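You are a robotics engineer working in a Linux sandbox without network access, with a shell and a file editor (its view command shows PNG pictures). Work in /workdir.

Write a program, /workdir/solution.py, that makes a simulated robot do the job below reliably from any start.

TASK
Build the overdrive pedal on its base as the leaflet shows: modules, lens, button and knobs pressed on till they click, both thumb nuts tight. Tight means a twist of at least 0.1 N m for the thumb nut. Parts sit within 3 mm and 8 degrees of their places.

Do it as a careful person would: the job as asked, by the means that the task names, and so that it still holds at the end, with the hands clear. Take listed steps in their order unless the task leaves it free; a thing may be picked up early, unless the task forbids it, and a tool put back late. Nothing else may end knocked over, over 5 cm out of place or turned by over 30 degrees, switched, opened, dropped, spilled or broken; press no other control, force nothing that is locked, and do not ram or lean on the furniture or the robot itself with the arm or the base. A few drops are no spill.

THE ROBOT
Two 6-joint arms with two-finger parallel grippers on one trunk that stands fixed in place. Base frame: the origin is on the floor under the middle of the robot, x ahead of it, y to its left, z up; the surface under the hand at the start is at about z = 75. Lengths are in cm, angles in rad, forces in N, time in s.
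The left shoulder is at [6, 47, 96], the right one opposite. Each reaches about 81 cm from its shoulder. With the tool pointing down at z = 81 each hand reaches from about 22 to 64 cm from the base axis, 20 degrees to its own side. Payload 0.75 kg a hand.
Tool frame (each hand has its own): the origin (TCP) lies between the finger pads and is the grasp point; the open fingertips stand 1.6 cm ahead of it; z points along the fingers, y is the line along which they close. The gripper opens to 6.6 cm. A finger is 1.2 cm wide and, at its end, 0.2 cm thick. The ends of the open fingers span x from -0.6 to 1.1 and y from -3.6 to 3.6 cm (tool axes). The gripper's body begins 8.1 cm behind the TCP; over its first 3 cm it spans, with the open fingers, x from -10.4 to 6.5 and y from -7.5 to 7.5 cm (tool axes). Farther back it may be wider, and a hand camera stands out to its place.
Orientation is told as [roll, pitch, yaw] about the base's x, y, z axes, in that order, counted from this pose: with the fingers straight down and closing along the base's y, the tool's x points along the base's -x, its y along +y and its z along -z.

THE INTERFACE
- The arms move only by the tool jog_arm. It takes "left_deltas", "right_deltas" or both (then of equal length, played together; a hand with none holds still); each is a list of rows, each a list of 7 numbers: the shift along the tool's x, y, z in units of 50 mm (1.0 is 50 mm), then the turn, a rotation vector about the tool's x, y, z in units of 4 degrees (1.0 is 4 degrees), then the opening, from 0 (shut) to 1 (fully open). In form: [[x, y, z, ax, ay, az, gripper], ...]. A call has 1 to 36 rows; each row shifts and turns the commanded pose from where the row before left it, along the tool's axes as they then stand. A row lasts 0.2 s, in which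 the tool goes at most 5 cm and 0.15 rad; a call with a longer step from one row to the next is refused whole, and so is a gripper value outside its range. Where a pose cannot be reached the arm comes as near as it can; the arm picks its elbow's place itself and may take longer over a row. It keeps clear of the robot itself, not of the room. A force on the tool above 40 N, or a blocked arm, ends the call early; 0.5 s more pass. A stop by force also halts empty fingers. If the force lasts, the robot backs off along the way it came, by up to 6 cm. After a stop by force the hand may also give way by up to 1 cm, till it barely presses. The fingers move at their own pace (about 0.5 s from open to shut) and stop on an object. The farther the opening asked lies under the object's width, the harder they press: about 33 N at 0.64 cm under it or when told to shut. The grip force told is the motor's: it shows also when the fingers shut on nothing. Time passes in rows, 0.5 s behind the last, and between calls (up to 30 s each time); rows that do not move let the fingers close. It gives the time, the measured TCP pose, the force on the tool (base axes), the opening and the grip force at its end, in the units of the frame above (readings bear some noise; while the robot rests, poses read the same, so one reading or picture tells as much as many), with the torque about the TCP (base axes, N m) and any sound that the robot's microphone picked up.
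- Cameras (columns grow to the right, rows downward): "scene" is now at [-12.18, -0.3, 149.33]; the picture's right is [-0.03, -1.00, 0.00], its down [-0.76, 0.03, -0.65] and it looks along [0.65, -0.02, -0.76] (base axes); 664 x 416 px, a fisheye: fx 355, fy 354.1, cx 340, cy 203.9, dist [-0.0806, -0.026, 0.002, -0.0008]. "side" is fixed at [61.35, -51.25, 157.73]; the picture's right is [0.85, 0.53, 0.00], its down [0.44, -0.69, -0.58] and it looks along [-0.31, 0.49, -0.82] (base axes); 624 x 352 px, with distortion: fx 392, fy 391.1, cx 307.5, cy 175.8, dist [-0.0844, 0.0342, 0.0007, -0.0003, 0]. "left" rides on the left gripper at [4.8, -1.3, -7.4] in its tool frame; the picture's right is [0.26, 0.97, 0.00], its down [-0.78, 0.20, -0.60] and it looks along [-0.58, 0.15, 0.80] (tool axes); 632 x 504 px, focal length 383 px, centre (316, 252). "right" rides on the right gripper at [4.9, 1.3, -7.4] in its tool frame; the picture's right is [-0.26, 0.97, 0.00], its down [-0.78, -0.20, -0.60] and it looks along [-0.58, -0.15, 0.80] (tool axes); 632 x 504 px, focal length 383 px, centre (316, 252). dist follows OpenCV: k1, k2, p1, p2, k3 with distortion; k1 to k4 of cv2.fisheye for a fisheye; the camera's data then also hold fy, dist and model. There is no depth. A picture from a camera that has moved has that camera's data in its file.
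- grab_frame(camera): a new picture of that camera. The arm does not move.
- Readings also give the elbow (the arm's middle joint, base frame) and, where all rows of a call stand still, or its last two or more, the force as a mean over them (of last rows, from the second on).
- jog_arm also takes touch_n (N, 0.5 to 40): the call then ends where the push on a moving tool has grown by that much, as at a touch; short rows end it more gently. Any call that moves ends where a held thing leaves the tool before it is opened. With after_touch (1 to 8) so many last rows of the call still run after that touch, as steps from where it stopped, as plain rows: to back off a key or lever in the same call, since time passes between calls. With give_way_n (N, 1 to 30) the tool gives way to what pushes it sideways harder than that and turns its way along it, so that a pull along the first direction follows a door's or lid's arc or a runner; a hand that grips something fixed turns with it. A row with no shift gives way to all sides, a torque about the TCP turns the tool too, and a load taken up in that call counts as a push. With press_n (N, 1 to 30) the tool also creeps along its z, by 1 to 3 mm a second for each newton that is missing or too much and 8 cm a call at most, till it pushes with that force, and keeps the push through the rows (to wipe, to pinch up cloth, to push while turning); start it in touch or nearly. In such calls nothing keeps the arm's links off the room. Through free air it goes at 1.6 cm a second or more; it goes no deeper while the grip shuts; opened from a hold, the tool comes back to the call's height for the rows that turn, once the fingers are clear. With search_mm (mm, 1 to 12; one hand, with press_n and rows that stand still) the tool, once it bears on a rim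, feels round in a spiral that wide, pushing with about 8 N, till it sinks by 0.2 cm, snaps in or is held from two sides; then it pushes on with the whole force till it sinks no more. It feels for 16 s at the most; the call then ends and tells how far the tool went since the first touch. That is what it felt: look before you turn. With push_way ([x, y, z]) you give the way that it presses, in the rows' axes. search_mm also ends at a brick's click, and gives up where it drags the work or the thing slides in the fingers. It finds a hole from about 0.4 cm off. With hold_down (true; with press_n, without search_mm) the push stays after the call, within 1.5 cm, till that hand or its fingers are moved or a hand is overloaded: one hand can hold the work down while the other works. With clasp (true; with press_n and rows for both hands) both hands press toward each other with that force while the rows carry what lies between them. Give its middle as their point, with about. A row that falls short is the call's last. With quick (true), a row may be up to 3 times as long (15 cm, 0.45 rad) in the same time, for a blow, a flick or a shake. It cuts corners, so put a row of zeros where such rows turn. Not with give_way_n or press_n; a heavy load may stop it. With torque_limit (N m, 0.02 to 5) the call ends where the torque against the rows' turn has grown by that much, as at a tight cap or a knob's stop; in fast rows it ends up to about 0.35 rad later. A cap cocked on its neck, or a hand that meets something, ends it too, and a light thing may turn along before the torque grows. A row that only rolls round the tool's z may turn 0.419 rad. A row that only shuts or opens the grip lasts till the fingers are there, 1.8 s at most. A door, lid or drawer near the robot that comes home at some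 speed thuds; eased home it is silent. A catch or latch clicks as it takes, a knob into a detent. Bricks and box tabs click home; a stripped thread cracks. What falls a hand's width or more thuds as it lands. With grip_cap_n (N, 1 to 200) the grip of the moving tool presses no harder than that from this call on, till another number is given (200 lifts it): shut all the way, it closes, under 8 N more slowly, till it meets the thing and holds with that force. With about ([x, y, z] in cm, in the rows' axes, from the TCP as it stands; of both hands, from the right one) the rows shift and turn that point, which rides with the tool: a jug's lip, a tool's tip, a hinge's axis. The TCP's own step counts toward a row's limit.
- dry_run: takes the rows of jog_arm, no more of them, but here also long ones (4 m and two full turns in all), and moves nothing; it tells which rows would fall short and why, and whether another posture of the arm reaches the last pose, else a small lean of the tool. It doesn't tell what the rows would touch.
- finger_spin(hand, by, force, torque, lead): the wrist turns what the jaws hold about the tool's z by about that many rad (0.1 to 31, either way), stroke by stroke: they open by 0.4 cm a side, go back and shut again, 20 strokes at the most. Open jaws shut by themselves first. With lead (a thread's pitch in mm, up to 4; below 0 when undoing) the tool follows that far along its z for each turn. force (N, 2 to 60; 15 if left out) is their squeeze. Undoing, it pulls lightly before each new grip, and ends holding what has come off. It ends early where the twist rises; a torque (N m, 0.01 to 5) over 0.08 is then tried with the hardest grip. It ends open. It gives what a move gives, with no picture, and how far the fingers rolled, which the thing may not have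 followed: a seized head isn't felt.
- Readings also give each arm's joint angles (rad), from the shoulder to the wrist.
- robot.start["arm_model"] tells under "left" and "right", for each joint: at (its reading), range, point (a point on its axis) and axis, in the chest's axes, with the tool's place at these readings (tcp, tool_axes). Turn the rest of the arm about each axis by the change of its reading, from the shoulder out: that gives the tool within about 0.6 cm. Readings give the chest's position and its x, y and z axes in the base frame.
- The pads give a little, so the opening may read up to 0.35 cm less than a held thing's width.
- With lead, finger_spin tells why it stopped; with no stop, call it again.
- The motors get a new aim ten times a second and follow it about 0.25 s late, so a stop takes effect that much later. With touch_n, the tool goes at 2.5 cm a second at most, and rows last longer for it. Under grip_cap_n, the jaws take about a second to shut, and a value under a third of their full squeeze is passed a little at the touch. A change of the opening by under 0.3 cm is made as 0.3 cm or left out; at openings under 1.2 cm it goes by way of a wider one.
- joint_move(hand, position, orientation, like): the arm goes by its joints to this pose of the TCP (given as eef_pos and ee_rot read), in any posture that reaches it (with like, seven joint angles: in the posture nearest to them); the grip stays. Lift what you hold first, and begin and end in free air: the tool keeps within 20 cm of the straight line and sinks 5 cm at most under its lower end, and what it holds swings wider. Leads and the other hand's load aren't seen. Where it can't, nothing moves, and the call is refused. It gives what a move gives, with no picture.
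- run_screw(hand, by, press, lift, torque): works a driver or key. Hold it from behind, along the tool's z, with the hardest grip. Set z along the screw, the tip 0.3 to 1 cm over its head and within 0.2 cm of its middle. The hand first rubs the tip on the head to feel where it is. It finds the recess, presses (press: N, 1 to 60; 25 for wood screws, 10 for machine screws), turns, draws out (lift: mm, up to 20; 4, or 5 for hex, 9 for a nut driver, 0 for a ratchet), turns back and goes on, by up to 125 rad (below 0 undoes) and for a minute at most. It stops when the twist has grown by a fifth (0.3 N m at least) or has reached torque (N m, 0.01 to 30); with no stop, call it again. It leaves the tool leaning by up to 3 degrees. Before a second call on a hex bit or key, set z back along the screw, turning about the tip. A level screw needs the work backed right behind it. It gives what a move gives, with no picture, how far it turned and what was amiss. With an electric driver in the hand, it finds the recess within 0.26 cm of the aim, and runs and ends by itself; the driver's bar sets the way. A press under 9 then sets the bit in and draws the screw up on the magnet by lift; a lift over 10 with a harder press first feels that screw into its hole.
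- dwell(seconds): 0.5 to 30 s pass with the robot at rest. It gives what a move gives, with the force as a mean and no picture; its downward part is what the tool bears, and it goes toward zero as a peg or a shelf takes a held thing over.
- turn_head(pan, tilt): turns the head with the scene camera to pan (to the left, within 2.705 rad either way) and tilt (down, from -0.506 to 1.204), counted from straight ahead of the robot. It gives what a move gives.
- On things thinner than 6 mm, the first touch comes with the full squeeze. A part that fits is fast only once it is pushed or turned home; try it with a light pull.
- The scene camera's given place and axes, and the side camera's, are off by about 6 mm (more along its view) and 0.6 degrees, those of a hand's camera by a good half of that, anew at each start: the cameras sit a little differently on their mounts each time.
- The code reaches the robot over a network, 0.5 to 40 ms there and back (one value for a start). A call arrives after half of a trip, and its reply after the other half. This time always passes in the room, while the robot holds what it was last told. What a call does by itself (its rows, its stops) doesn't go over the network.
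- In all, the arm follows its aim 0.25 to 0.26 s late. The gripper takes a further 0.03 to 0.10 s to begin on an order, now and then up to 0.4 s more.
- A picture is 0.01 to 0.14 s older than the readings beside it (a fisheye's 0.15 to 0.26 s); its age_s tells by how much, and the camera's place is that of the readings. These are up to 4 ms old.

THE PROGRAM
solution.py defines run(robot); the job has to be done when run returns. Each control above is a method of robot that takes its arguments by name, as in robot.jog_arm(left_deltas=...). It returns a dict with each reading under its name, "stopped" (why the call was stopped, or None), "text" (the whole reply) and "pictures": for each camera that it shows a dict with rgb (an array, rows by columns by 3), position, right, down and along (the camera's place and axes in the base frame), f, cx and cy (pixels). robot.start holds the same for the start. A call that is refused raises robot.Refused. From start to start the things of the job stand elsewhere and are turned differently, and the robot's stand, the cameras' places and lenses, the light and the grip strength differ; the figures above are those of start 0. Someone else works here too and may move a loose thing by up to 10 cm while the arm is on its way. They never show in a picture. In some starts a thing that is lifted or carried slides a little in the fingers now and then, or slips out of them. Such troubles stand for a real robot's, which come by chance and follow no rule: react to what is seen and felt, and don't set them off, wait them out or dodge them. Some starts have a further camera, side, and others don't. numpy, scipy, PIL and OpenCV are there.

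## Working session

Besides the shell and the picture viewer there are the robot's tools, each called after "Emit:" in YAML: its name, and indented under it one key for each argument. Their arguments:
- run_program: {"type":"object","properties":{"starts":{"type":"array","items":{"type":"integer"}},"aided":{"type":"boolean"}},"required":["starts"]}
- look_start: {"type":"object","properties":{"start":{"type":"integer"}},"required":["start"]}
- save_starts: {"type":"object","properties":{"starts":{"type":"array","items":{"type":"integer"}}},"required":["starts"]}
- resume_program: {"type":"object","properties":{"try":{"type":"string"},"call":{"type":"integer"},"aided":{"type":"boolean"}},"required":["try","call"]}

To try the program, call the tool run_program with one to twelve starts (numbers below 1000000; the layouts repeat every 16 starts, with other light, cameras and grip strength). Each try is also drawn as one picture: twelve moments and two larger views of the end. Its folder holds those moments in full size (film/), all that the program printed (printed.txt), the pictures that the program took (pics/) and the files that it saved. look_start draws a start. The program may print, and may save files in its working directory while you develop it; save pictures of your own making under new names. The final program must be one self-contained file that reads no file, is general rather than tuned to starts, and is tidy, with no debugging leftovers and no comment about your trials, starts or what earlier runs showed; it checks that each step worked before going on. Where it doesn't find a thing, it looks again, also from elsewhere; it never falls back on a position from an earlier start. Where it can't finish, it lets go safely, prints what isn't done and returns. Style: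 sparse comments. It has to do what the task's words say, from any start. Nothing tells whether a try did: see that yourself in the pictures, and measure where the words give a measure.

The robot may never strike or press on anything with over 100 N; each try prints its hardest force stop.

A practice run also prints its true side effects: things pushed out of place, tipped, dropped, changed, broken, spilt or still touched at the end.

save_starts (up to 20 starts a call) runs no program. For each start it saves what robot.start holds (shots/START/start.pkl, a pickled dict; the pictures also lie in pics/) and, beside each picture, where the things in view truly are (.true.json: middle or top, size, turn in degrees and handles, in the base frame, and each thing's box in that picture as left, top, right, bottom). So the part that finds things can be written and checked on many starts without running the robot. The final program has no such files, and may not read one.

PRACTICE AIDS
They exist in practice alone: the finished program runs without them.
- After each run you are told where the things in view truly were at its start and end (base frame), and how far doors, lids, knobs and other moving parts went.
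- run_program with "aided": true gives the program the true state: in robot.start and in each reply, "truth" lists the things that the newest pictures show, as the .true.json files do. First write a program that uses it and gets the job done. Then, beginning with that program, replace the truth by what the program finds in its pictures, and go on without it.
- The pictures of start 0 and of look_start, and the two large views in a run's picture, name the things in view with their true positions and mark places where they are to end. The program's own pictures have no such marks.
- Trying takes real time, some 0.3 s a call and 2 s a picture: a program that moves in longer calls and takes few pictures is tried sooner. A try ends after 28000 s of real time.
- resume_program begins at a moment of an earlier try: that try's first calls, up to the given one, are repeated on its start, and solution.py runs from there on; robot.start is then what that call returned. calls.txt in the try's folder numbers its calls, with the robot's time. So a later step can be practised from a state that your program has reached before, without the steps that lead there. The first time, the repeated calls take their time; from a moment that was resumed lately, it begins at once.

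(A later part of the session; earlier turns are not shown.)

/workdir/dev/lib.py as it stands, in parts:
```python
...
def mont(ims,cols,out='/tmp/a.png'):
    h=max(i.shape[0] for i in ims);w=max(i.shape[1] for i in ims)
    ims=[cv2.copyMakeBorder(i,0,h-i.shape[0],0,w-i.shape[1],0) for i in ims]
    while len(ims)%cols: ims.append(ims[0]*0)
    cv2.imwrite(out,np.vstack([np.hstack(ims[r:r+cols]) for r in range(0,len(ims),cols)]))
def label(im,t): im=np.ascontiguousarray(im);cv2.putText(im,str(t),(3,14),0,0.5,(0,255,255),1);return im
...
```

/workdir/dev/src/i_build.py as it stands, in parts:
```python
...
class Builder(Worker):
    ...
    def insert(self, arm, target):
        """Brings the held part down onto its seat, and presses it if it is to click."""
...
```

```bash
cd /workdir; sed -n 1,289p dev/src/d_arm.py
```

```text
# ---------------------------------------------------------------- the arms

class Trouble(Exception):
    """A step did not go as planned."""


class Lost(Trouble):
    """A part is not where it was thought to be."""

    def __init__(self, thing):
        super().__init__(f"the {thing.kind} went missing")
        self.thing = thing


def hand_pose(yaw, pitch=0.0):
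    """Fingers down, the camera looking toward yaw; pitch swings the fingers that way."""
    return turn(Z * yaw) @ turn(Y * (np.pi - pitch))


class Arm:
    JOINTS = [0, 1, 3, 4, 5, 6]
    FRICTION = np.array([4.4, 11.5, 6.5, 2, 2, 3]) * 1e-3     # how far a joint trails its aim
    SAG = np.array([0, -7, -4.3, 0, 0, 0]) * 1e-3
    STIFFNESS = np.array([44, 182, 220, 28, 80, 10]) * 100   # N cm per rad
    GRAIN = np.repeat((0.01, 0.01 * DEG), 3)                 # what the robot rounds its rows to
    PLAY = np.array([1, 1, 1, 1.5, 2, 7]) * 1e-3
    WOBBLE = np.array([1, 1, 1.5, 1.5, 2, 3]) * 1e-3         # what the calibration cannot foresee
    # errors: joint offsets, bending under weight, play in the gears, the shoulder's and the flange's pose
    USUAL = np.r_[np.zeros(6), 0, -0.008, -0.017, 0, -0.008, 0, -PLAY * (0.8, 0.5, 0.5, 0.5, 0.8, 0.9), np.zeros(12)]
    SPREAD = np.r_[0.02, 0.025, 0.03, 0.045, 0.045, 0.06, 1e-4, 0.008, 0.01, 0.012, 0.012, 0.01, PLAY * 0.5,
                   0.15, 0.15, 0.15, 0.006, 0.006, 0.002, 0.15, 0.1, 0.2, 0.005, 0.005, 0.005]

    def __init__(self, robot, name):
        self.robot, self.name, self.side = robot, name, 1 if name == "left" else -1
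        model, start = robot.start["arm_model"][name], robot.start
        chest = axes_pose(start["chest position"], start["chest axes"])
        self.at, self.range = (np.array(model[key])[self.JOINTS] for key in ("at", "range"))
        self.pivots = apply(chest, np.array(model["point"])[self.JOINTS])
        self.axes = unit(np.array(model["axis"])[self.JOINTS] @ chest[:3, :3].T)
        self.flange = chest @ axes_pose(model["tcp"], model["tool_axes"])
        self.shoulder = self.pivots[1]
        links = np.diff(np.vstack([self.pivots[[1, 2, 4]], self.flange[:3, 3]]), axis=0)
        self.upper, self.fore, self.reach = norm(links, axis=1)
        self.zero = self.at - self.geometric(self.flange)
        self.errors, self.slack, self.trim = self.USUAL.copy(), np.zeros(6), np.eye(4)
        self.q, self.opening, self.held, self.hold, self.clasp = self.at, 6.6, None, None, 0
        self.read(start)
        self.lag, self.friction, self.gain = self.SAG, self.FRICTION, 0.7
        self.aim, self.anchored, self.clicked, self.popped = self.q + self.lag, False, False, False
        picture = start["pictures"][name]
        camera = axes_pose(picture["position"], [picture[key] for key in ("right", "down", "along")])
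        self.mount = inv(self.chain(self.q)[0]) @ camera
        self.balance = np.array([-0.12, -0.13])

    def chain(self, q):
        """The tool's pose as the motors tell it, and each joint's axis and a point on it."""
        T, axes, pivots = np.eye(4), np.empty((6, 3)), np.empty((6, 3))
        for i, (axis, pivot, angle) in enumerate(zip(self.axes, self.pivots, q - self.at)):
            axes[i], pivots[i] = T[:3, :3] @ axis, T[:3, :3] @ pivot + T[:3, 3]
            step = turn(axis * angle)
            step[:3, 3] = pivot - step[:3, :3] @ pivot
            T = T @ step
        return T @ self.flange, axes, pivots

    def tool(self, q=None, slack=None, errors=None):
        """Where the tool truly is."""
        q, slack = (self.q if q is None else q), (self.slack if slack is None else slack)
        e = self.errors if errors is None else errors
        T, axes, pivots = self.chain(q)
        arm = apply(T, np.array([-1.5, 0, -10])) - pivots
        lever = (axes[:, 0] * arm[:, 1] - axes[:, 1] * arm[:, 0]) / 30
        T = self.chain(q + e[:6] + e[6:12] * lever + e[12:18] * slack)[0]
        T = shift(*self.shoulder) @ twist(e[18:24]) @ shift(*-self.shoulder) @ T @ twist(e[24:])
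        return self.trim @ T if errors is None else T

    def wrist(self, T):
        return T[..., :3, 3] - self.reach * T[..., :3, 2] - self.shoulder

    def stretch(self, T):
        return norm(self.wrist(T))

    def geometric(self, T):
        """The joint angles of an ideal arm whose tool is at T."""
        wrist = self.wrist(T)
        d, a, b = np.clip(norm(wrist), 5, self.upper + self.fore - 0.01), self.upper, self.fore
        waist = np.arctan2(wrist[1], wrist[0])
        shoulder = np.arccos(wrist[2] / norm(wrist)) - np.arccos((a * a + d * d - b * b) / (2 * a * d))
        elbow = np.pi - np.arccos((a * a + b * b - d * d) / (2 * a * b))
        M = (turn(Z * waist) @ turn(Y * (shoulder + elbow))).T @ T
        roll, spin = np.arctan2(M[1, 2], M[0, 2]), np.arctan2(M[2, 1], -M[2, 0])
        return np.array([-self.side * waist, shoulder, elbow, -self.side * roll, lean(M), -self.side * spin])

    def rough_joints(self, T):
        return self.geometric(T) + self.zero

    def reaches(self, T, stretch=58.8, spare=0.1):
        q, spare = self.rough_joints(T) - self.errors[:6], spare * np.array([1, 0.4, 1, 1, 1, 1])
        if not (24 < self.stretch(T) < stretch and q[4] > 0.3 and abs(q[3]) < 1.7
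                and (q > self.range[:, 0] + spare).all() and (q < self.range[:, 1] - spare).all()):
            return False
        return TRUNK.distance(apply(self.chain(q)[0], PALMS[self.side].points) - self.shoulder * (1, 0, 1)) > 0.4

    def refine(self, T, q, pose_of):
        for _ in range(8):
            here, axes, pivots = self.chain(q)
            miss = gap(pose_of(q), T)
            J = np.vstack([np.cross(axes, here[:3, 3] - pivots).T, axes.T * 20])
            q = q + np.linalg.solve(J.T @ J + 1e-3 * np.eye(6), J.T @ (miss * (1, 1, 1, 20, 20, 20)))
            if norm(miss) < 1e-3:
                break
        return q

    def joints(self, T, slack=None):
        T = shift(*unit(self.wrist(T)) * min(60 - self.stretch(T), 0)) @ T
        return self.refine(T, self.rough_joints(T) - self.errors[:6], lambda q: self.tool(q, slack))

    @property
    def bears(self):
        """Whether the tool presses down on something."""
        return self.force[2] > 8

    def read(self, reply):
        roll, pitch, yaw = reply[self.name + "_ee_rot"]
        T = shift(*reply[self.name + "_eef_pos"]) @ turn(Z * yaw) @ turn(Y * pitch) @ turn(X * roll) @ turn(Y * np.pi)
        q = np.array(reply[self.name + "_joint angles"])[self.JOINTS]
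        self.q = (q + self.refine(T, q, lambda q: self.chain(q)[0])) / 2
        self.reply, self.width = reply, reply[self.name + "_grip_width"]
        self.force = np.array(reply[self.name + "_wrist_force"])
        self.torque = np.array(reply[self.name + "_ft_torque"])  # dev
        if self.held:
            self.held.pose = self.tool() @ self.hold

    def play(self, poses, aim, **options):
        """Plays one row for each pose on the way to this aim; tells whether the arm was stopped."""
        T, rows = self.chain(self.aim)[0], []
        for pose in poses:
            row = np.round(untwist(inv(T) @ pose) / self.GRAIN) * self.GRAIN
            T = T @ twist(row)
            rows.append([*map(float, row / np.repeat((5, 4 * DEG), 3)), float(np.clip(self.opening / 6.6, 0, 1))])
        self.read(self.robot.jog_arm(**{self.name + "_deltas": rows}, **options))
        text, self.aim = self.reply["text"], self.refine(T, aim, lambda q: self.chain(q)[0])
        sounds = "".join(line for line in text.splitlines() if "heard" in line)
        self.clicked = (self.clicked or "snap" in sounds or "click" in sounds) and "pop" not in sounds
        self.popped |= "pop" in sounds
        stopped = bool(self.reply["stopped"]) or "out of reach" in text or abs(aim - self.q).max() > 0.25
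        if stopped:
            self.aim, self.lag, self.gain = self.q, self.SAG, 0.7
        if self.held and self.width < self.clasp - 0.35:
            thing, self.held = self.held, None
            raise Lost(thing)
        return stopped

    def send(self, aims, **options):
        knots, aims = [self.aim] + list(aims), []
        for a, b in zip(knots, knots[1:]):
            step = gap(self.chain(a)[0], self.chain(b)[0])
            aims += list(np.linspace(a, b, int(max(norm(step[:3]) / 4.5, norm(step[3:]) / 0.135)) + 2)[1:])
        calls = [aims[i:i + 36] for i in range(0, len(aims), 36)]
        return any(self.play([self.chain(q)[0] for q in call], call[-1], **options) for call in calls)

    def follow(self, path, pace=3.5, free=True, **options):
        """Goes through these joint angles, with the aim ahead by what friction takes, and eases out at the end."""
        knots, steps = [self.q] + list(path), []
        for a, b in zip(knots, knots[1:]):
            poses = [self.chain(a + (b - a) * t)[0] for t in np.linspace(0, 1, 7)]
            moves = np.array([gap(A, B) for A, B in zip(poses, poses[1:])])
            length, angle = norm(moves[:, :3], axis=1).max(), norm(moves[:, 3:], axis=1).max()
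            n = int(6 * max(length / pace, angle / min(0.11, pace / 4))) + 1
            steps += [a + (b - a) * (i + 1) / n for i in range(n)]
        last = ([self.q] + steps)[-2]
        steps[-1:] = [last + (steps[-1] - last) * t for t in (0.55, 0.85, 1, 1)]
        start, before, aims, slack = self.q, self.q, [], self.slack
        side = np.clip((self.aim - self.q - self.lag) / self.friction, -1, 1) * (abs(steps[-1] - start) > 5e-4)
        for q in steps:
            side = np.clip(side + (q - before) / 5e-4, -1, 1)
            slack = np.clip(slack + (q - before) / self.PLAY, -1, 1)
            aims.append(q + self.lag + side * self.friction)
            before = q
        stopped = self.send(aims, **options)
        small = len(path) == 1 and abs(self.q - start).max() <= 0.1
        self.slack = np.clip(self.slack + (self.q - start) / self.PLAY, -1, 1) if small else slack
        if free and not stopped and not self.bears:
            short = np.clip(steps[-1] - self.q, -0.04 * self.gain, 0.04 * self.gain) * (abs(side) == 1)
            MOVES.append((self.name, start, steps[-1], self.q, self.aim, side, len(steps), self.force, self.reply[self.name + "_ft_torque"]))  # dev
            self.lag = np.clip(self.lag + self.gain * short, self.SAG - 0.03, self.SAG + 0.03)
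            if self.gain == 0.2:
                self.friction = np.clip(self.friction + 0.06 * short * side, 0.5 * self.FRICTION, 1.6 * self.FRICTION)
            self.gain = max(self.gain / (1 + 0.6 * self.gain), 0.2)
        return stopped

    def line(self, T, pace=3.5, **options):
        here = self.tool()
        way = gap(here, T)
        n = int(max(norm(way[:3]) / 1.5, norm(way[3:]) / 0.1)) + 1
        return self.follow([self.joints(nudge(here, way * (i + 1) / n)) for i in range(n)], pace, **options)

    def settle(self, T, close=0.05, tries=9):
        """Creeps up on a pose till the readings agree with it, asking less with each try."""
        for close in close + 0.01 * np.arange(tries):
            miss = gap(self.tool(), T)
            near = norm(miss[:3] * (1, 1, 0.5)) < close and norm(miss[3:]) < close * 0.25
            if near or self.bears and miss[2] < 0:
                break
            goal = self.joints(T)
            self.follow([self.joints(T, np.clip(self.slack + (goal - self.q) / self.PLAY, -1, 1))])

    def roll(self, angle, pace, **options):
        """Turns the last joint alone."""
        T, angles = self.chain(self.aim)[0], np.linspace(0, angle, int(abs(angle) / pace) + 2)[1:]
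        return self.play([T @ turn(Z * a) for a in angles], self.aim - self.side * angle * np.eye(6)[5], **options)

    def relax(self):
        """Takes the strain off the joints, so that they stay where they are."""
        self.send([self.q + self.lag])

    def grip(self, opening, **options):
        self.opening = opening
        self.send([self.q + self.lag] * 2, **options)

    def push(self, forces, **options):
        """Presses straight down where the tool is, with one force for each row."""
        T, axes, pivots = self.chain(self.q)
        levers = -np.cross(axes, apply(T, np.array([PAD, 0, TIP])) - pivots)[:, 2]
        return self.send([self.q + self.lag + levers * force / self.STIFFNESS for force in forces], **options)

    def pieces(self, T, width):
        """The gripper's shapes and their poses."""
        return [(PALMS[self.side], T)] + [(shapes[s], T @ shift(0, s * width / 2, 0))
                                          for s in (1, -1) for shapes in (FINGERS, KNUCKLES)]

    def bones(self, q):
        pivots = self.chain(q)[2]
        return np.vstack([np.linspace(pivots[1], pivots[2], 7), np.linspace(pivots[2], pivots[4], 9)])


class Calibration:
    """Finds both arms' errors and the pedal's pose from sightings of the pedal."""

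    def __init__(self, arms, pedal):
        self.arms, self.guess, self.sightings = arms, pedal, []
        self.usual = np.r_[Arm.USUAL, Arm.USUAL, np.zeros(4)]
        self.spread = np.r_[Arm.SPREAD, Arm.SPREAD, 3, 3, 0.3, 0.1]
        self.x, self.cov = self.usual.copy(), np.diag(self.spread ** 2)

    def pedal(self, x=None):
        x = (self.x if x is None else x)[-4:]
        return nudge(self.guess, np.r_[x[:3], 0, 0, x[3]])

    def share(self, arm):
        return np.r_[np.arange(30) + 30 * self.arms.index(arm), 60:64]

    def expect(self, arm, q, slack, x):
        return inv(arm.tool(q, slack, x[:30]) @ arm.mount) @ self.pedal(x)

    def linear(self, arm, q, slack):
        x = self.x[self.share(arm)]
        back = inv(self.expect(arm, q, slack, x))
        J = np.zeros((6, len(self.x)))
        J[:, self.share(arm)] = slope(lambda y: untwist(back @ self.expect(arm, q, slack, y)), x)[1]
        wobble = J[:, self.share(arm)[:6]] * Arm.WOBBLE
        return J, wobble @ wobble.T + np.diag([0.03, 0.03, 0.03, 1e-3, 1e-3, 1e-3]) ** 2

    def doubt(self, arm):
        """The covariance of the pedal's pose as this arm's camera will see it now."""
        J, noise = self.linear(arm, arm.q, arm.slack)
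        return noise / 4 if arm.anchored else (J @ self.cov @ J.T + noise) * 2

    def add(self, arm, seen, info):
        error = inv(info / 6 + np.diag(np.repeat((5, 0.3), 3) ** -2.0))
        self.sightings.append([arm, arm.q, arm.slack, seen, error, None])
        few = len(self.sightings) < 20
        for sweep in range(3 if few else 1):
            H, push = np.diag(self.spread ** -2.0), (self.usual - self.x) / self.spread ** 2
            for sighting in self.sightings:
                arm, q, slack, seen, error, linear = sighting
                if linear is None or len(self.sightings) in (2, 5, 9, 14, 19):
                    sighting[5] = linear = self.linear(arm, q, slack)
                miss = untwist(inv(self.expect(arm, q, slack, self.x[self.share(arm)])) @ seen)
                weight = inv(linear[1] + error)
                if sweep or not few or sighting is not self.sightings[-1]:
                    weight = weight / max(1, miss @ weight @ miss / 15)
                H += linear[0].T @ weight @ linear[0]
                push += linear[0].T @ weight @ miss
            self.cov = inv(H)
            self.x = self.x + self.cov @ push
        for arm in self.arms:
            arm.errors = self.x[self.share(arm)[:30]]
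```

```bash
cd /workdir; cat dev/S dev/L dev/v.py dev/off.py dev/ed.py dev/mk.sh; ls runs | tail -15; for s in 91 92 94 97 98 100 101 102; do echo == $s; grep -A3 "INJECT drop board" runs/044_start$s/log.txt | cut -c1-220; grep "move board" runs/044_start$s/log.txt | cut -c1-260; done
```

```text
#!/bin/bash
# S run : one line per step
for d in /workdir/runs/$1*; do echo == $(basename $d); awk '/ move /{m=m" "substr($0,match($0,/(left|right) (final|stage)/),1) substr($0,match($0,/(final|stage)/),1)} /PECK|TUCK/{p++} /REGAUGE/{r++} /stroke/{k++} /lower (0.16|0.28|-0.06|0.1 )/{e++} /TROUBLE/{t=t" |"substr($0,index($0,"TROUBLE")+8,36)} /heard/&&!/snap/{t=t" H:"substr($0,index($0,"heard")+7,12)} /verify/{if($5<0.7||$6>2)v=v" v"$5"/"$6} /CHECKPOINT/{printf "%s:%s p%d%s%s%s%s%s%s; ", $5,m,p,(r?" reg"r:""),(e?" ease"e:""),(k?" str"k:""),v,t,""; p=0;r=0;k=0;e=0;m="";t="";v=""} END{print "\n  END",$1,m,t}' $d/log.txt; done
#!/bin/bash
# L [run] : show log of the newest run
d=$(ls -d /workdir/runs/${1:-*}* | tail -1); echo $d; grep -v "glance\|rival\|found\| peg " $d/log.txt | cut -c1-${W:-230} | sed 's/  */ /g; s/np.float64//g'
import sys;sys.path.insert(0,'/workdir/dev')
from lib import *
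# v.py run cols scale box(x0,y0,x1,y1 | all) idx... : pictures with the model as known after the next picture
S=load(sys.argv[1]);cols=int(sys.argv[2]);sc=float(sys.argv[3]);box=None if sys.argv[4]=='all' else [int(a) for a in sys.argv[4].split(',')];ims=[]
for a in sys.argv[5:]:
    i=int(a.rstrip('p'));s=S[i];v=shotview(s);n=S[min(i+1,len(S)-1)];back=inv(v.pose);items=[]
    held={k:h for arm,k,h in n['held'] if arm==s['arm']};mine=[k for arm,k,h in s['held'] if arm==s['arm']]
    for k,h in [(k,held.get(k,h)) for arm,k,h in s['held'] if arm==s['arm']]: items.append((SHAPES[k],inv(s['mount'])@h))
    tcp=(s['pose']@inv(s['mount']))[:3,3]
    for k,P in s['things']:
        if P is not None and (k=='base' or k in SHAPES) and not(k in mine and norm(P[:3,3]-tcp)<4.5): items.append((BASE if k=='base' else SHAPES[k],back@P))
    ims.append(label(draw(v,[] if a.endswith('p') else items,sc,box),i))
mont(ims,cols)
"offline: restore checkpoints against the current sources"
import sys;sys.path.insert(0,'/workdir/dev')
import lib
from lib import *
_src=open('/workdir/dev/devhead.py').read().replace('Bench.look = look','')
_log=lib.log
exec(_src,lib.__dict__); lib.log=_log
import __main__
class _R:
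    start={}
    class Refused(Exception): pass
def ck(run,n):
    sys.modules['<run_path>']=lib
    return lib.restore(glob.glob(f'/workdir/runs/{run}*/ck_{n}.pkl')[0],_R)[0]
def quiet(): lib.log=lambda *a:0
def loud(): lib.log=_log
describe=lib.describe
def _p(path): return path if '/' in path else '/workdir/dev/src/'+path+('' if path.endswith('.py') else '.py')
def sub(path,a,b,n=1):
    path=_p(path)
    s=open(path).read(); assert s.count(a)>=1,(path,a); open(path,'w').write(s.replace(a,b) if n==0 else s.replace(a,b,n))
def block(path,a,b,new):
    path=_p(path)
    s=open(path).read(); i=s.index(a); j=s.index(b,i) if b else len(s); open(path,'w').write(s[:i]+new+s[j:])
#!/bin/bash
cd /workdir; cat dev/src/*.py dev/devhead.py "$@" > solution.py; python -m py_compile solution.py && wc -l solution.py
043_start88
043_start89
043_start90
044_start100
044_start101
044_start102
044_start91
044_start92
044_start93
044_start94
044_start95
044_start96
044_start97
044_start98
044_start99
== 91
[720 c216 p91] INJECT drop board 7 12 [42.67  0.   84.5 ]
[723 c218 p91] TROUBLE the board went missing 
[730 c223 p92] glance left True 10 [0.61] [184.] [-0.04  1.31 -0.06  0.15 -0.11  0.16]
[732 c225 p93] glance left True 10 [0.62] [397.] [ 0.68 -0.32  0.83  0.43  0.04  0.04]
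[702 c202 p88] move board right final 1.89 (52.2,-0.5) yaw 45 pitch 22 st 58.2 -> (42.8,-0.4) yaw 45 pitch 23 st 51.9 w 0.6 open 1.8 hold [0.86 0.28 2.93] ('T', [52.0, 0.0, 78.8], -90.0, 0)
== 92
[754 c260 p103] INJECT drop board 6 12 [49.64  9.34 84.93]
[756 c262 p103] TROUBLE the board went missing 
[761 c266 p104] glance left True 5 [0.78] [174.] [-0.26 -1.16 -0.39 -0.23  0.03 -0.05]
[763 c268 p105] glance left True 10 [0.81] [372.] [ 0.36 -0.76 -0.24  0.12 -0.16 -0.11]
[732 c245 p100] move board left final 1.35 (57.0,9.4) yaw -30 pitch 14 st 58.4 -> (47.7,9.4) yaw -30 pitch 15 st 51.2 w 0.6 open 1.8 hold [1.07 0.35 2.85] ('T', [57.0, 10.0, 78.8], -90.0, 0)
== 94
[784 c255 p98] INJECT drop board 9 12 [42.95 -0.24 84.63]
[787 c257 p98] TROUBLE the board went missing 
[791 c261 p99] glance right True 10 [0.58] [188.] [ 0.12  1.44 -0.79  0.12  0.18 -0.  ]
[793 c263 p100] glance right True 10 [0.7] [392.] [-0.32 -0.17 -0.42  0.24  0.19  0.06]
[761 c240 p95] move board right final 1.83 (52.3,-0.6) yaw 45 pitch 22 st 58.1 -> (42.9,-0.6) yaw 45 pitch 23 st 51.9 w 0.6 open 1.8 hold [0.86 0.28 2.93] ('T', [52.0, 0.0, 78.8], -90.0, 0)
== 97
[896 c307 p125] INJECT drop board 7 12 [43.11 -0.16 84.41]
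[898 c309 p125] TROUBLE the board went missing 
[903 c313 p126] glance right True 10 [0.6] [196.] [-0.11 -0.39  0.76 -0.01  0.1   0.14]
[904 c315 p127] glance right True 10 [0.66] [380.] [-0.11  0.4   0.19  0.17  0.24  0.06]
[872 c291 p122] move board right final 1.99 (52.6,-0.6) yaw 45 pitch 22 st 58.3 -> (43.2,-0.5) yaw 45 pitch 23 st 52.1 w 0.6 open 1.8 hold [0.86 0.28 2.93] ('T', [52.0, 0.0, 78.8], -90.0, 0)
== 98
[730 c245 p94] INJECT drop board 7 12 [47.23 -0.02 84.77]
[733 c247 p94] TROUBLE the board went missing 
[738 c251 p95] glance right True 10 [0.51] [210.] [ 0.58 -0.31  0.28  0.04  0.09  0.09]
[740 c253 p96] glance right True 15 [0.54] [382.] [ 0.   -0.61 -0.23 -0.01  0.28  0.11]
[712 c232 p91] move board right final 4.19 (56.6,-0.8) yaw 29 pitch 37 st 56.8 -> (47.2,-0.7) yaw 30 pitch 38 st 50.5 w 0.6 open 1.8 hold [1.42 0.35 2.68] ('T', [57.0, 0.0, 78.8], -90.0, 0)
== 100
[783 c244 p97] INJECT drop board 7 12 [47.63  4.45 84.68]
[785 c246 p97] TROUBLE the board went missing 
[790 c250 p98] glance left True 10 [0.54] [195.] [-0.37  0.38 -0.42  0.08 -0.05  0.14]
[792 c252 p99] glance left True 10 [0.66] [388.] [-0.02  0.27 -0.16  0.43 -0.09 -0.09]
[762 c231 p94] move board left final 2.68 (57.0,4.2) yaw -30 pitch 29 st 56.9 -> (47.6,4.3) yaw -30 pitch 30 st 50.2 w 0.6 open 1.8 hold [1.53 0.35 2.6 ] ('T', [57.0, 5.0, 78.8], -90.0, 0)
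== 101
[848 c277 p112] INJECT drop board 9 12 [41.98  0.64 84.53]
[850 c279 p112] TROUBLE the board went missing 
[854 c283 p113] glance left False 5 [0.46] [196.] [-0.  0.  0. -0. -0.  0.]
[856 c285 p114] glance left True 10 [0.53] [404.] [ 0.3  -0.67  0.44  0.16 -0.04 -0.09]
[826 c264 p109] move board left final 1.61 (51.4,0.4) yaw -44 pitch 22 st 57.6 -> (42.0,0.3) yaw -44 pitch 23 st 51.6 w 0.6 open 1.8 hold [1.39 0.28 2.71] ('T', [52.0, 0.0, 78.8], -90.0, 0)
== 102
[728 c240 p95] INJECT drop board 7 12 [47.35 10.16 84.78]
[730 c242 p95] TROUBLE the board went missing 
[734 c246 p96] glance left True 0 [0.52] [177.] [-0.81  0.63 -1.09  0.06  0.03  0.02]
[736 c248 p97] glance left True 5 [0.65] [382.] [-0.25 -0.64 -0.58  0.13 -0.13 -0.04]
[706 c223 p92] move board left final 1.13 (56.9,9.8) yaw -30 pitch 15 st 58.1 -> (47.6,9.8) yaw -30 pitch 15 st 51.0 w 0.6 open 1.8 hold [1.07 0.35 2.85] ('T', [57.0, 10.0, 78.8], -90.0, 0)
```

```bash
cd /workdir; for d in runs/03[5-9]* runs/04[0-3]*; do grep -H -B0 "< jog_arm" $d/log.txt 2>/dev/null | grep -i "slip\|left the\|no longer\|leaves" | cut -c1-260; done | sed 's#runs/##; s#/log.txt##' | head -40
```

```text
037_start31:[1261 c536 p189]   < jog_arm {} stopped in row 7 (left hand): the held thing left the tool; the commanded pose is now the measured one stopped in row 7 (left hand): the held thing left the tool; the commanded pose is now the measured o
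040_start25:[594 c187 p74]   < jog_arm {} stopped in row 6 (right hand): the held thing left the tool; the commanded pose is now the measured one stopped in row 6 (right hand): the held thing left the tool; the commanded pose is now the measured o
040_start25:[901 c315 p122]   < jog_arm {} stopped in row 7 (left hand): the held thing left the tool; the commanded pose is now the measured one stopped in row 7 (left hand): the held thing left the tool; the commanded pose is now the measured on
041_start55:[588 c146 p61]   < jog_arm {} stopped in row 6 (left hand): the held thing left the tool; the commanded pose is now the measured one stopped in row 6 (left hand): the held thing left the tool; the commanded pose is now the measured one
041_start55:[770 c214 p84]   < jog_arm {} stopped in row 9 (right hand): the held thing left the tool; the commanded pose is now the measured one stopped in row 9 (right hand): the held thing left the tool; the commanded pose is now the measured o
041_start61:[1564 c529 p179]   < jog_arm {} stopped in row 7 (left hand): the held thing left the tool; the commanded pose is now the measured one stopped in row 7 (left hand): the held thing left the tool; the commanded pose is now the measured o
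041_start61:[1961 c695 p227]   < jog_arm {} stopped in row 29 (left hand): the held thing left the tool; the commanded pose is now the measured one heard: thud / stopped in row 29 (left hand): the held thing left the tool; the commanded pose is no
042_start55:[1026 c351 p127]   < jog_arm {} stopped in row 6 (left hand): the held thing left the tool; the commanded pose is now the measured one stopped in row 6 (left hand): the held thing left the tool; the commanded pose is now the measured o
042_start73:[2253 c770 p230]   < jog_arm {} stopped in row 6 (right hand): the held thing left the tool; the commanded pose is now the measured one stopped in row 6 (right hand): the held thing left the tool; the commanded pose is now the measured
042_start76:[1394 c515 p169]   < jog_arm {} stopped in row 6 (left hand): the held thing left the tool; the commanded pose is now the measured one stopped in row 6 (left hand): the held thing left the tool; the commanded pose is now the measured o
043_start85:[1660 c569 p205]   < jog_arm {} stopped in row 5 (right hand): the held thing left the tool; the commanded pose is now the measured one stopped in row 5 (right hand): the held thing left the tool; the commanded pose is now the measured
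## Context 8
036: 19,24,28 ok; 20 (spacer against mat edge), 22 (route margin), 23 (bad first anchor) fixed. New lazy-DP planner (first_move), table stages, run()/persist() written. dev/off.py (ck(run,n) offline), dev/t_lay.py seed jitter layouts.. (kinematic dry run), dev/t_acq.py.
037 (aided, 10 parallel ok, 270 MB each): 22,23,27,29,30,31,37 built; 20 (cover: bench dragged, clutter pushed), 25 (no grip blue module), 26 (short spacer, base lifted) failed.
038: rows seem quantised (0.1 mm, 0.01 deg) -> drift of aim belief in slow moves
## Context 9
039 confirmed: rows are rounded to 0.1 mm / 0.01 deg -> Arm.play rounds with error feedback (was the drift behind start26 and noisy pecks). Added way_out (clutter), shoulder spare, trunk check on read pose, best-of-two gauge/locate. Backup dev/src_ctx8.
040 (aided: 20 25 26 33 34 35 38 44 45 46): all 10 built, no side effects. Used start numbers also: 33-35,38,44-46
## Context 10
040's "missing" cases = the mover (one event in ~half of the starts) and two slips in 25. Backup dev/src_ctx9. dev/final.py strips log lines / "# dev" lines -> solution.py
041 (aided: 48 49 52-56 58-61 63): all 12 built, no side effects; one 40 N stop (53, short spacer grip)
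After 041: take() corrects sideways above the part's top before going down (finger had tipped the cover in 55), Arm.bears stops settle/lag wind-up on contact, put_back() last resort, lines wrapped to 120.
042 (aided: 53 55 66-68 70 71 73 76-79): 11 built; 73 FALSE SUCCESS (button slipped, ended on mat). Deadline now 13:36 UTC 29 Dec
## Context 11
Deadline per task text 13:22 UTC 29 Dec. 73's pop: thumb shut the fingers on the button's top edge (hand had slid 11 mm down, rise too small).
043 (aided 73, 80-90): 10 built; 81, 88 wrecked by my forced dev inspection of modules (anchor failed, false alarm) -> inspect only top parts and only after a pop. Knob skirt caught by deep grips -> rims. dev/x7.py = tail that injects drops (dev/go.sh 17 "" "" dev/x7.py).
```

```bash
cd /workdir; python dev/v.py 044_start92 3 0.8 all 103p 104p 105p 106p 107p 108p; ls runs/044_start92 | head -30
```

```text
calls.txt
ck_0.pkl
ck_1.pkl
ck_2.pkl
ck_3.pkl
film
film.png
im0000.png
im0001.png
im0002.png
im0003.png
im0004.png
im0005.png
im0006.png
im0007.png
im0008.png
im0009.png
im0010.png
im0011.png
im0012.png
im0013.png
im0014.png
im0015.png
im0016.png
im0017.png
im0018.png
im0019.png
im0020.png
im0021.png
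im0022.png
```

View /tmp/a.png

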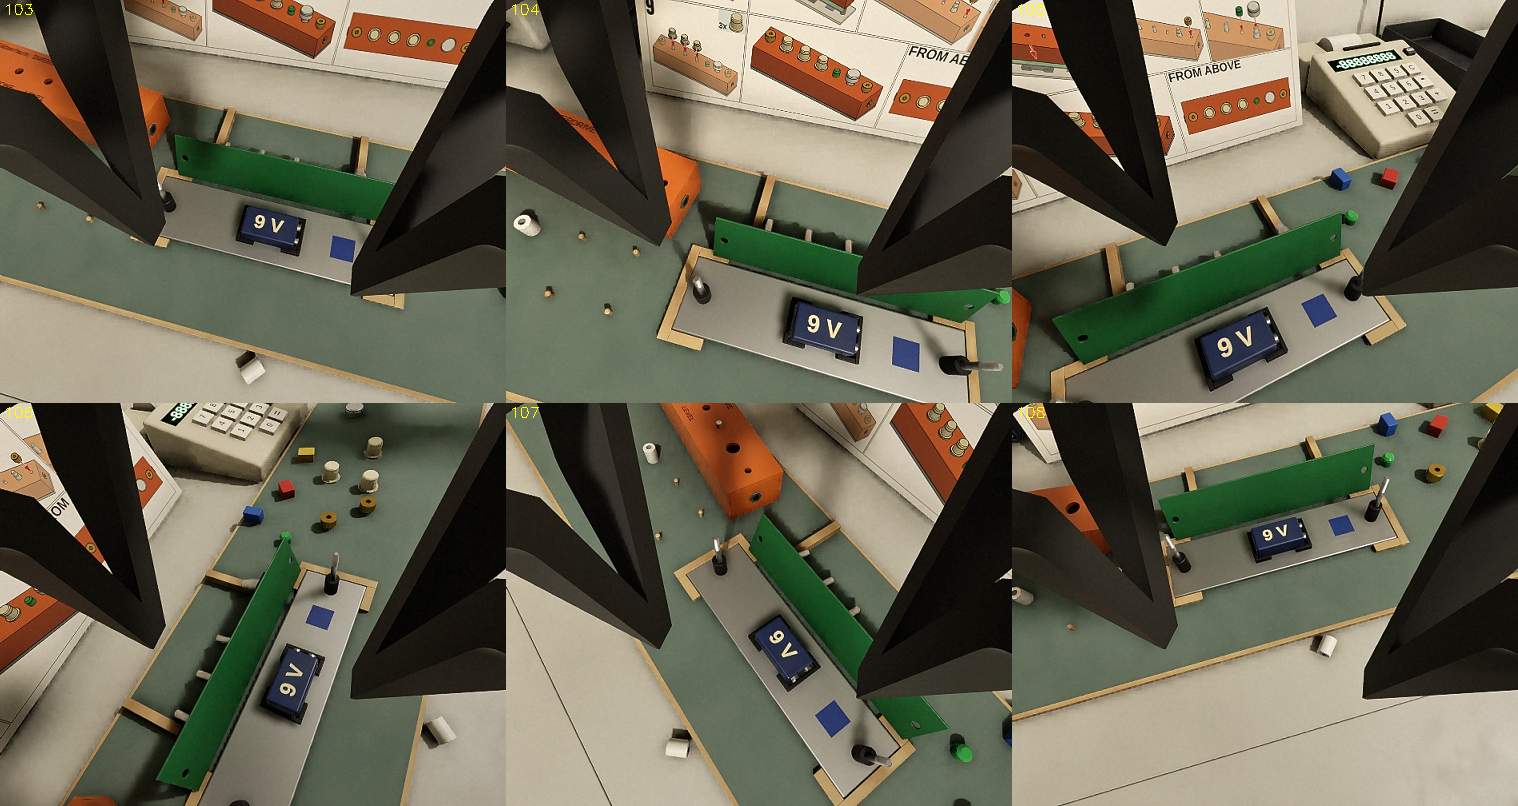

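```bash
cd /workdir; for d in runs/03[4-9]* runs/04[0-4]*; do awk -v d=$(basename $d) '/ move /{m=$0; n++} /held thing left/{print d, "lift", n, substr(m,index(m,"move"),110), "|", substr($0,index($0,"stopped in row"),18)}' $d/log.txt; done; echo; for d in runs/04[0-3]*; do echo -n "$(basename $d):$(grep -c ' move ' $d/log.txt) "; done
```

```text
037_start31 lift 15 move cover left final 0.22 (50.7,44.4) yaw -81 pitch -0 st 44.8 -> (42.5,14.7) yaw -90 pitch 0 st 48.9 w 5.8 o | stopped in row 7 (
040_start25 lift 3 move battery right stage 3.35 (39.3,-15.9) yaw 83 pitch 1 st 45.1 -> (38.2,-1.5) yaw -0 pitch 0 st 55.8 w 2.6  | stopped in row 6 (
040_start25 lift 8 move red module left stage 7.76 (53.6,-4.1) yaw -73 pitch 53 st 56.3 -> (36.0,13.2) yaw -90 pitch -38 st 54.9  | stopped in row 7 (
041_start55 lift 2 move long spacer left final 0.01 (46.4,38.7) yaw -15 pitch 0 st 41.2 -> (43.2,5.3) yaw -45 pitch 0 st 55.9 w 1 | stopped in row 6 (
041_start55 lift 4 move battery right stage 3.36 (38.3,-16.1) yaw 1 pitch 0 st 44.7 -> (37.6,-1.5) yaw -0 pitch 0 st 55.4 w 2.6 o | stopped in row 9 (
041_start61 lift 15 move yellow module left final 0.24 (36.3,4.2) yaw -90 pitch 0 st 52.5 -> (42.8,11.1) yaw -90 pitch 0 st 51.6 w | stopped in row 7 (
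041_start61 lift 21 move blue module left stage 13.49 (42.7,8.4) yaw 90 pitch -38 st 45.2 -> (35.2,-3.9) yaw -30 pitch 52 st 46.1  | stopped in row 29 
042_start55 lift 9 move yellow module left final 0.38 (36.8,19.1) yaw 30 pitch 0 st 41.6 -> (42.9,15.9) yaw -90 pitch 0 st 48.5 w | stopped in row 6 (
042_start73 lift 17 move button right final 3.3 (51.4,-25.8) yaw 41 pitch 30 st 40.6 -> (43.3,8.3) yaw 60 pitch 30 st 56.9 w 2.3 o | stopped in row 6 (
042_start76 lift 14 move short spacer left stage 11.87 (36.5,8.7) yaw -42 pitch 15 st 44.0 -> (40.0,0.0) yaw -30 pitch 15 st 53.3  | stopped in row 6 (
043_start85 lift 16 move short spacer right final 0.18 (35.0,4.7) yaw 60 pitch 7 st 56.7 -> (42.4,-8.7) yaw 61 pitch 7 st 50.5 w 1 | stopped in row 5 (
044_start92 lift 2 move long spacer left final 0.88 (39.7,32.6) yaw -33 pitch 15 st 31.5 -> (47.6,0.3) yaw -45 pitch 15 st 57.4 w | stopped in row 6 (

040_start20:26 040_start25:26 040_start26:26 040_start33:24 040_start34:27 040_start35:24 040_start38:34 040_start44:29 040_start45:29 040_start46:31 041_start48:25 041_start49:24 041_start52:27 041_start53:25 041_start54:35 041_start55:29 041_start56:28 041_start58:26 041_start59:19 041_start60:29 041_start61:36 041_start63:25 042_start53:24 042_start55:26 042_start66:27 042_start67:30 042_start68:27 042_start70:35 042_start71:26 042_start73:26 042_start76:30 042_start77:28 042_start78:29 042_start79:23 043_start73:23 043_start80:25 043_start81:15 043_start82:28 043_start83:21 043_start84:29 043_start85:25 043_start86:36 043_start87:26 043_start88:28 043_start89:24 043_start90:27 
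```

```bash
cd /workdir; cat > /tmp/m.py <<'E'
import sys;sys.path.insert(0,'/workdir/dev')
from lib import *
ims=[]
for r,ii in (('044_start98',(94,95,96)),('044_start101',(112,113,114)),('044_start91',(91,92,93))):
    for i in ii:
        im=cv2.imread(f'/workdir/runs/{r}/im{i:04d}.png')[...,::-1]
        ims.append(label(cv2.resize(im,None,fx=.8,fy=.8),f'{r[4:]} {i}'))
mont(ims,3)
E
python /tmp/m.py; cat dev/lib.py
```

```text
import os
os.environ["OMP_NUM_THREADS"]=os.environ["OPENBLAS_NUM_THREADS"]="1"
import glob,pickle,os
_d=os.path.dirname(__file__)
for _f in sorted(glob.glob(_d+'/src/*.py')): exec(compile(open(_f).read(),_f,'exec'))
np.set_printoptions(precision=3,suppress=True,linewidth=220)
def rpy_(r): return turn(Z*r[2])@turn(Y*r[1])@turn(X*r[0])@np.diag([-1.,1,-1,1])
def toolpose(r,h): return shift(*r[h+'_eef_pos'])@rpy_(r[h+'_ee_rot'])
def campose(p): return axes_pose(p['position'],[p['right'],p['down'],p['along']])
def draw(view,items,s=2,box=None,rot=True):
    "items: (shape,T cam frame)"
    im=cv2.resize(view.rgb[...,::-1],None,fx=s,fy=s,interpolation=cv2.INTER_CUBIC)
    for sh,T in items:
        t=Trace(view,sh,T,[(a,b,0) for a,b in items if b is not T]).search(3)
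        if not len(t.uv): continue
        tr=t.pull(T,1.5)[2]
        for u,w in zip((t.uv+.5)*s-.5,tr): cv2.circle(im,tuple(int(v*16) for v in u),10 if s<3 else 16,(0,255,0) if w>0.35 else (255,0,255),-1,cv2.LINE_AA,4)
    if box is not None:
        b=[int(v*s) for v in box];pad=cv2.copyMakeBorder(im,1000,1000,1000,1000,0);im=pad[b[1]+1000:b[1]+1000+int((box[3]-box[1])*s),b[0]+1000:b[0]+1000+int((box[2]-box[0])*s)]
    return cv2.rotate(im,cv2.ROTATE_180) if rot else im
def mont(ims,cols,out='/tmp/a.png'):
    h=max(i.shape[0] for i in ims);w=max(i.shape[1] for i in ims)
    ims=[cv2.copyMakeBorder(i,0,h-i.shape[0],0,w-i.shape[1],0) for i in ims]
    while len(ims)%cols: ims.append(ims[0]*0)
    cv2.imwrite(out,np.vstack([np.hstack(ims[r:r+cols]) for r in range(0,len(ims),cols)]))
def label(im,t): im=np.ascontiguousarray(im);cv2.putText(im,str(t),(3,14),0,0.5,(0,255,255),1);return im
def mkview(pic,r,h):
    M=inv(campose(pic))@toolpose(r,h);w=r[h+'_grip_width']
    return View(pic['rgb'],383,np.array([315.5,251.5]),campose(pic),[(F[s],M@shift(0,s*w/2,0),.35) for s in(1,-1) for F in(FINGERS,KNUCKLES)],(lambda t:np.array([-.1,-.16]) if t is None else t)(mat_tint(pic['rgb'])))
def fill(view,shape,T,lab,val=None):
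    for c,p in sorted(zip(shape.corners,shape.paints),key=lambda a:-norm(apply(T,a[0].mean(0)))-100*(np.ptp(a[0][:,0])>15)):
        q=apply(T,c);q=q[q[:,2]>1]
        if len(q)>2: cv2.fillConvexPoly(lab,cv2.convexHull(np.clip(view.pixel(q),-3000,3000).astype(np.int32)),p if val is None else val)
def truthpose(t):
    n=t['name'].split()[-1];n={'spacer':t['name']}.get(n,n);T=shift(*t['centre'])@turn(Z*t['yaw']*DEG)@turn(Y*t['tilt']*DEG)
    if n in('board','cover'): T[2,3]=t['foot_top_z'][0]
    return n,T
def log(*a): print(*[round(float(x),2) if isinstance(x,(float,np.floating)) else x for x in a])
class Fake:
    "kinematic stand-in for offline checks"
    class Refused(Exception): pass
    def __init__(s,start): s.start=start
def load(run):
    f=glob.glob(f'/workdir/runs/{run if "start" in run else run+"*"}/shots.pkl')[0];S=pickle.load(open(f,'rb'))
    for i,s in enumerate(S): s['file']=os.path.dirname(f)+'/im%04d.png'%i
    return S
def shotview(s,old=False):
    mount=shift(-.19,0,.07)@s['mount'] if old else s['mount'];M=inv(mount)
    v=View((cv2.imdecode(s['png'],1) if 'png' in s else np.ascontiguousarray(cv2.imread(s['file'])[...,::-1])),383,np.array([315.5,251.5]),s.get('final',s['pose']),[(F[k],M@shift(0,k*s['width']/2,0),.1) for k in(1,-1) for F in(FINGERS,KNUCKLES)],s['balance'])
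    v.anchored=not np.allclose(s.get('final',s['pose']),s['pose']);v.doubt=.05 if v.anchored else .15;return v
def survey(run):
    S=load(run);cal=pickle.load(open(glob.glob(f'/workdir/runs/{run}/cal.pkl')[0],'rb'))
    from types import SimpleNamespace as NS
    st=pickle.load(open('/workdir/shots/%d/start.pkl'%(int(run.split('start')[1])%16),'rb'));st.update(cal['start'])
    b=Planner(Fake(st));b.base=Thing('base',cal['base'],BASE);b.things=[b.base];V=[];truth={}
    for i,s in enumerate(S):
        k=s['arm']=='right'
        for t in s['truth'] or []: truth[(t['name'],)+tuple(np.round(t['centre'][:2]))]=t
        if not np.allclose(s['mount'],cal['mounts'][k]): continue
        v=shotview(s,old=int(run[:3])<=12);v.i=i
        if v.anchored: v.pose=cal['base']@inv(s['things'][0][1])@v.pose if i+1>=len(S) else cal['base']@inv(S[i+1]['things'][0][1])@v.pose
        else: v.pose=b.arms[k].tool(s['q'],s['slack'],cal['errors'][k])@s['mount']
        V.append(v)
    real=shift(round((cal['base'][0,3]-2.7)/5)*5+2.7,round(cal['base'][1,3]/5)*5,76.33)@turn(-Z*90*DEG)
    return b,V,[(n,cal['base']@inv(real)@T) for n,T in map(truthpose,[t for t in truth.values() if 'yaw' in t and 'tilt' in t])]
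```

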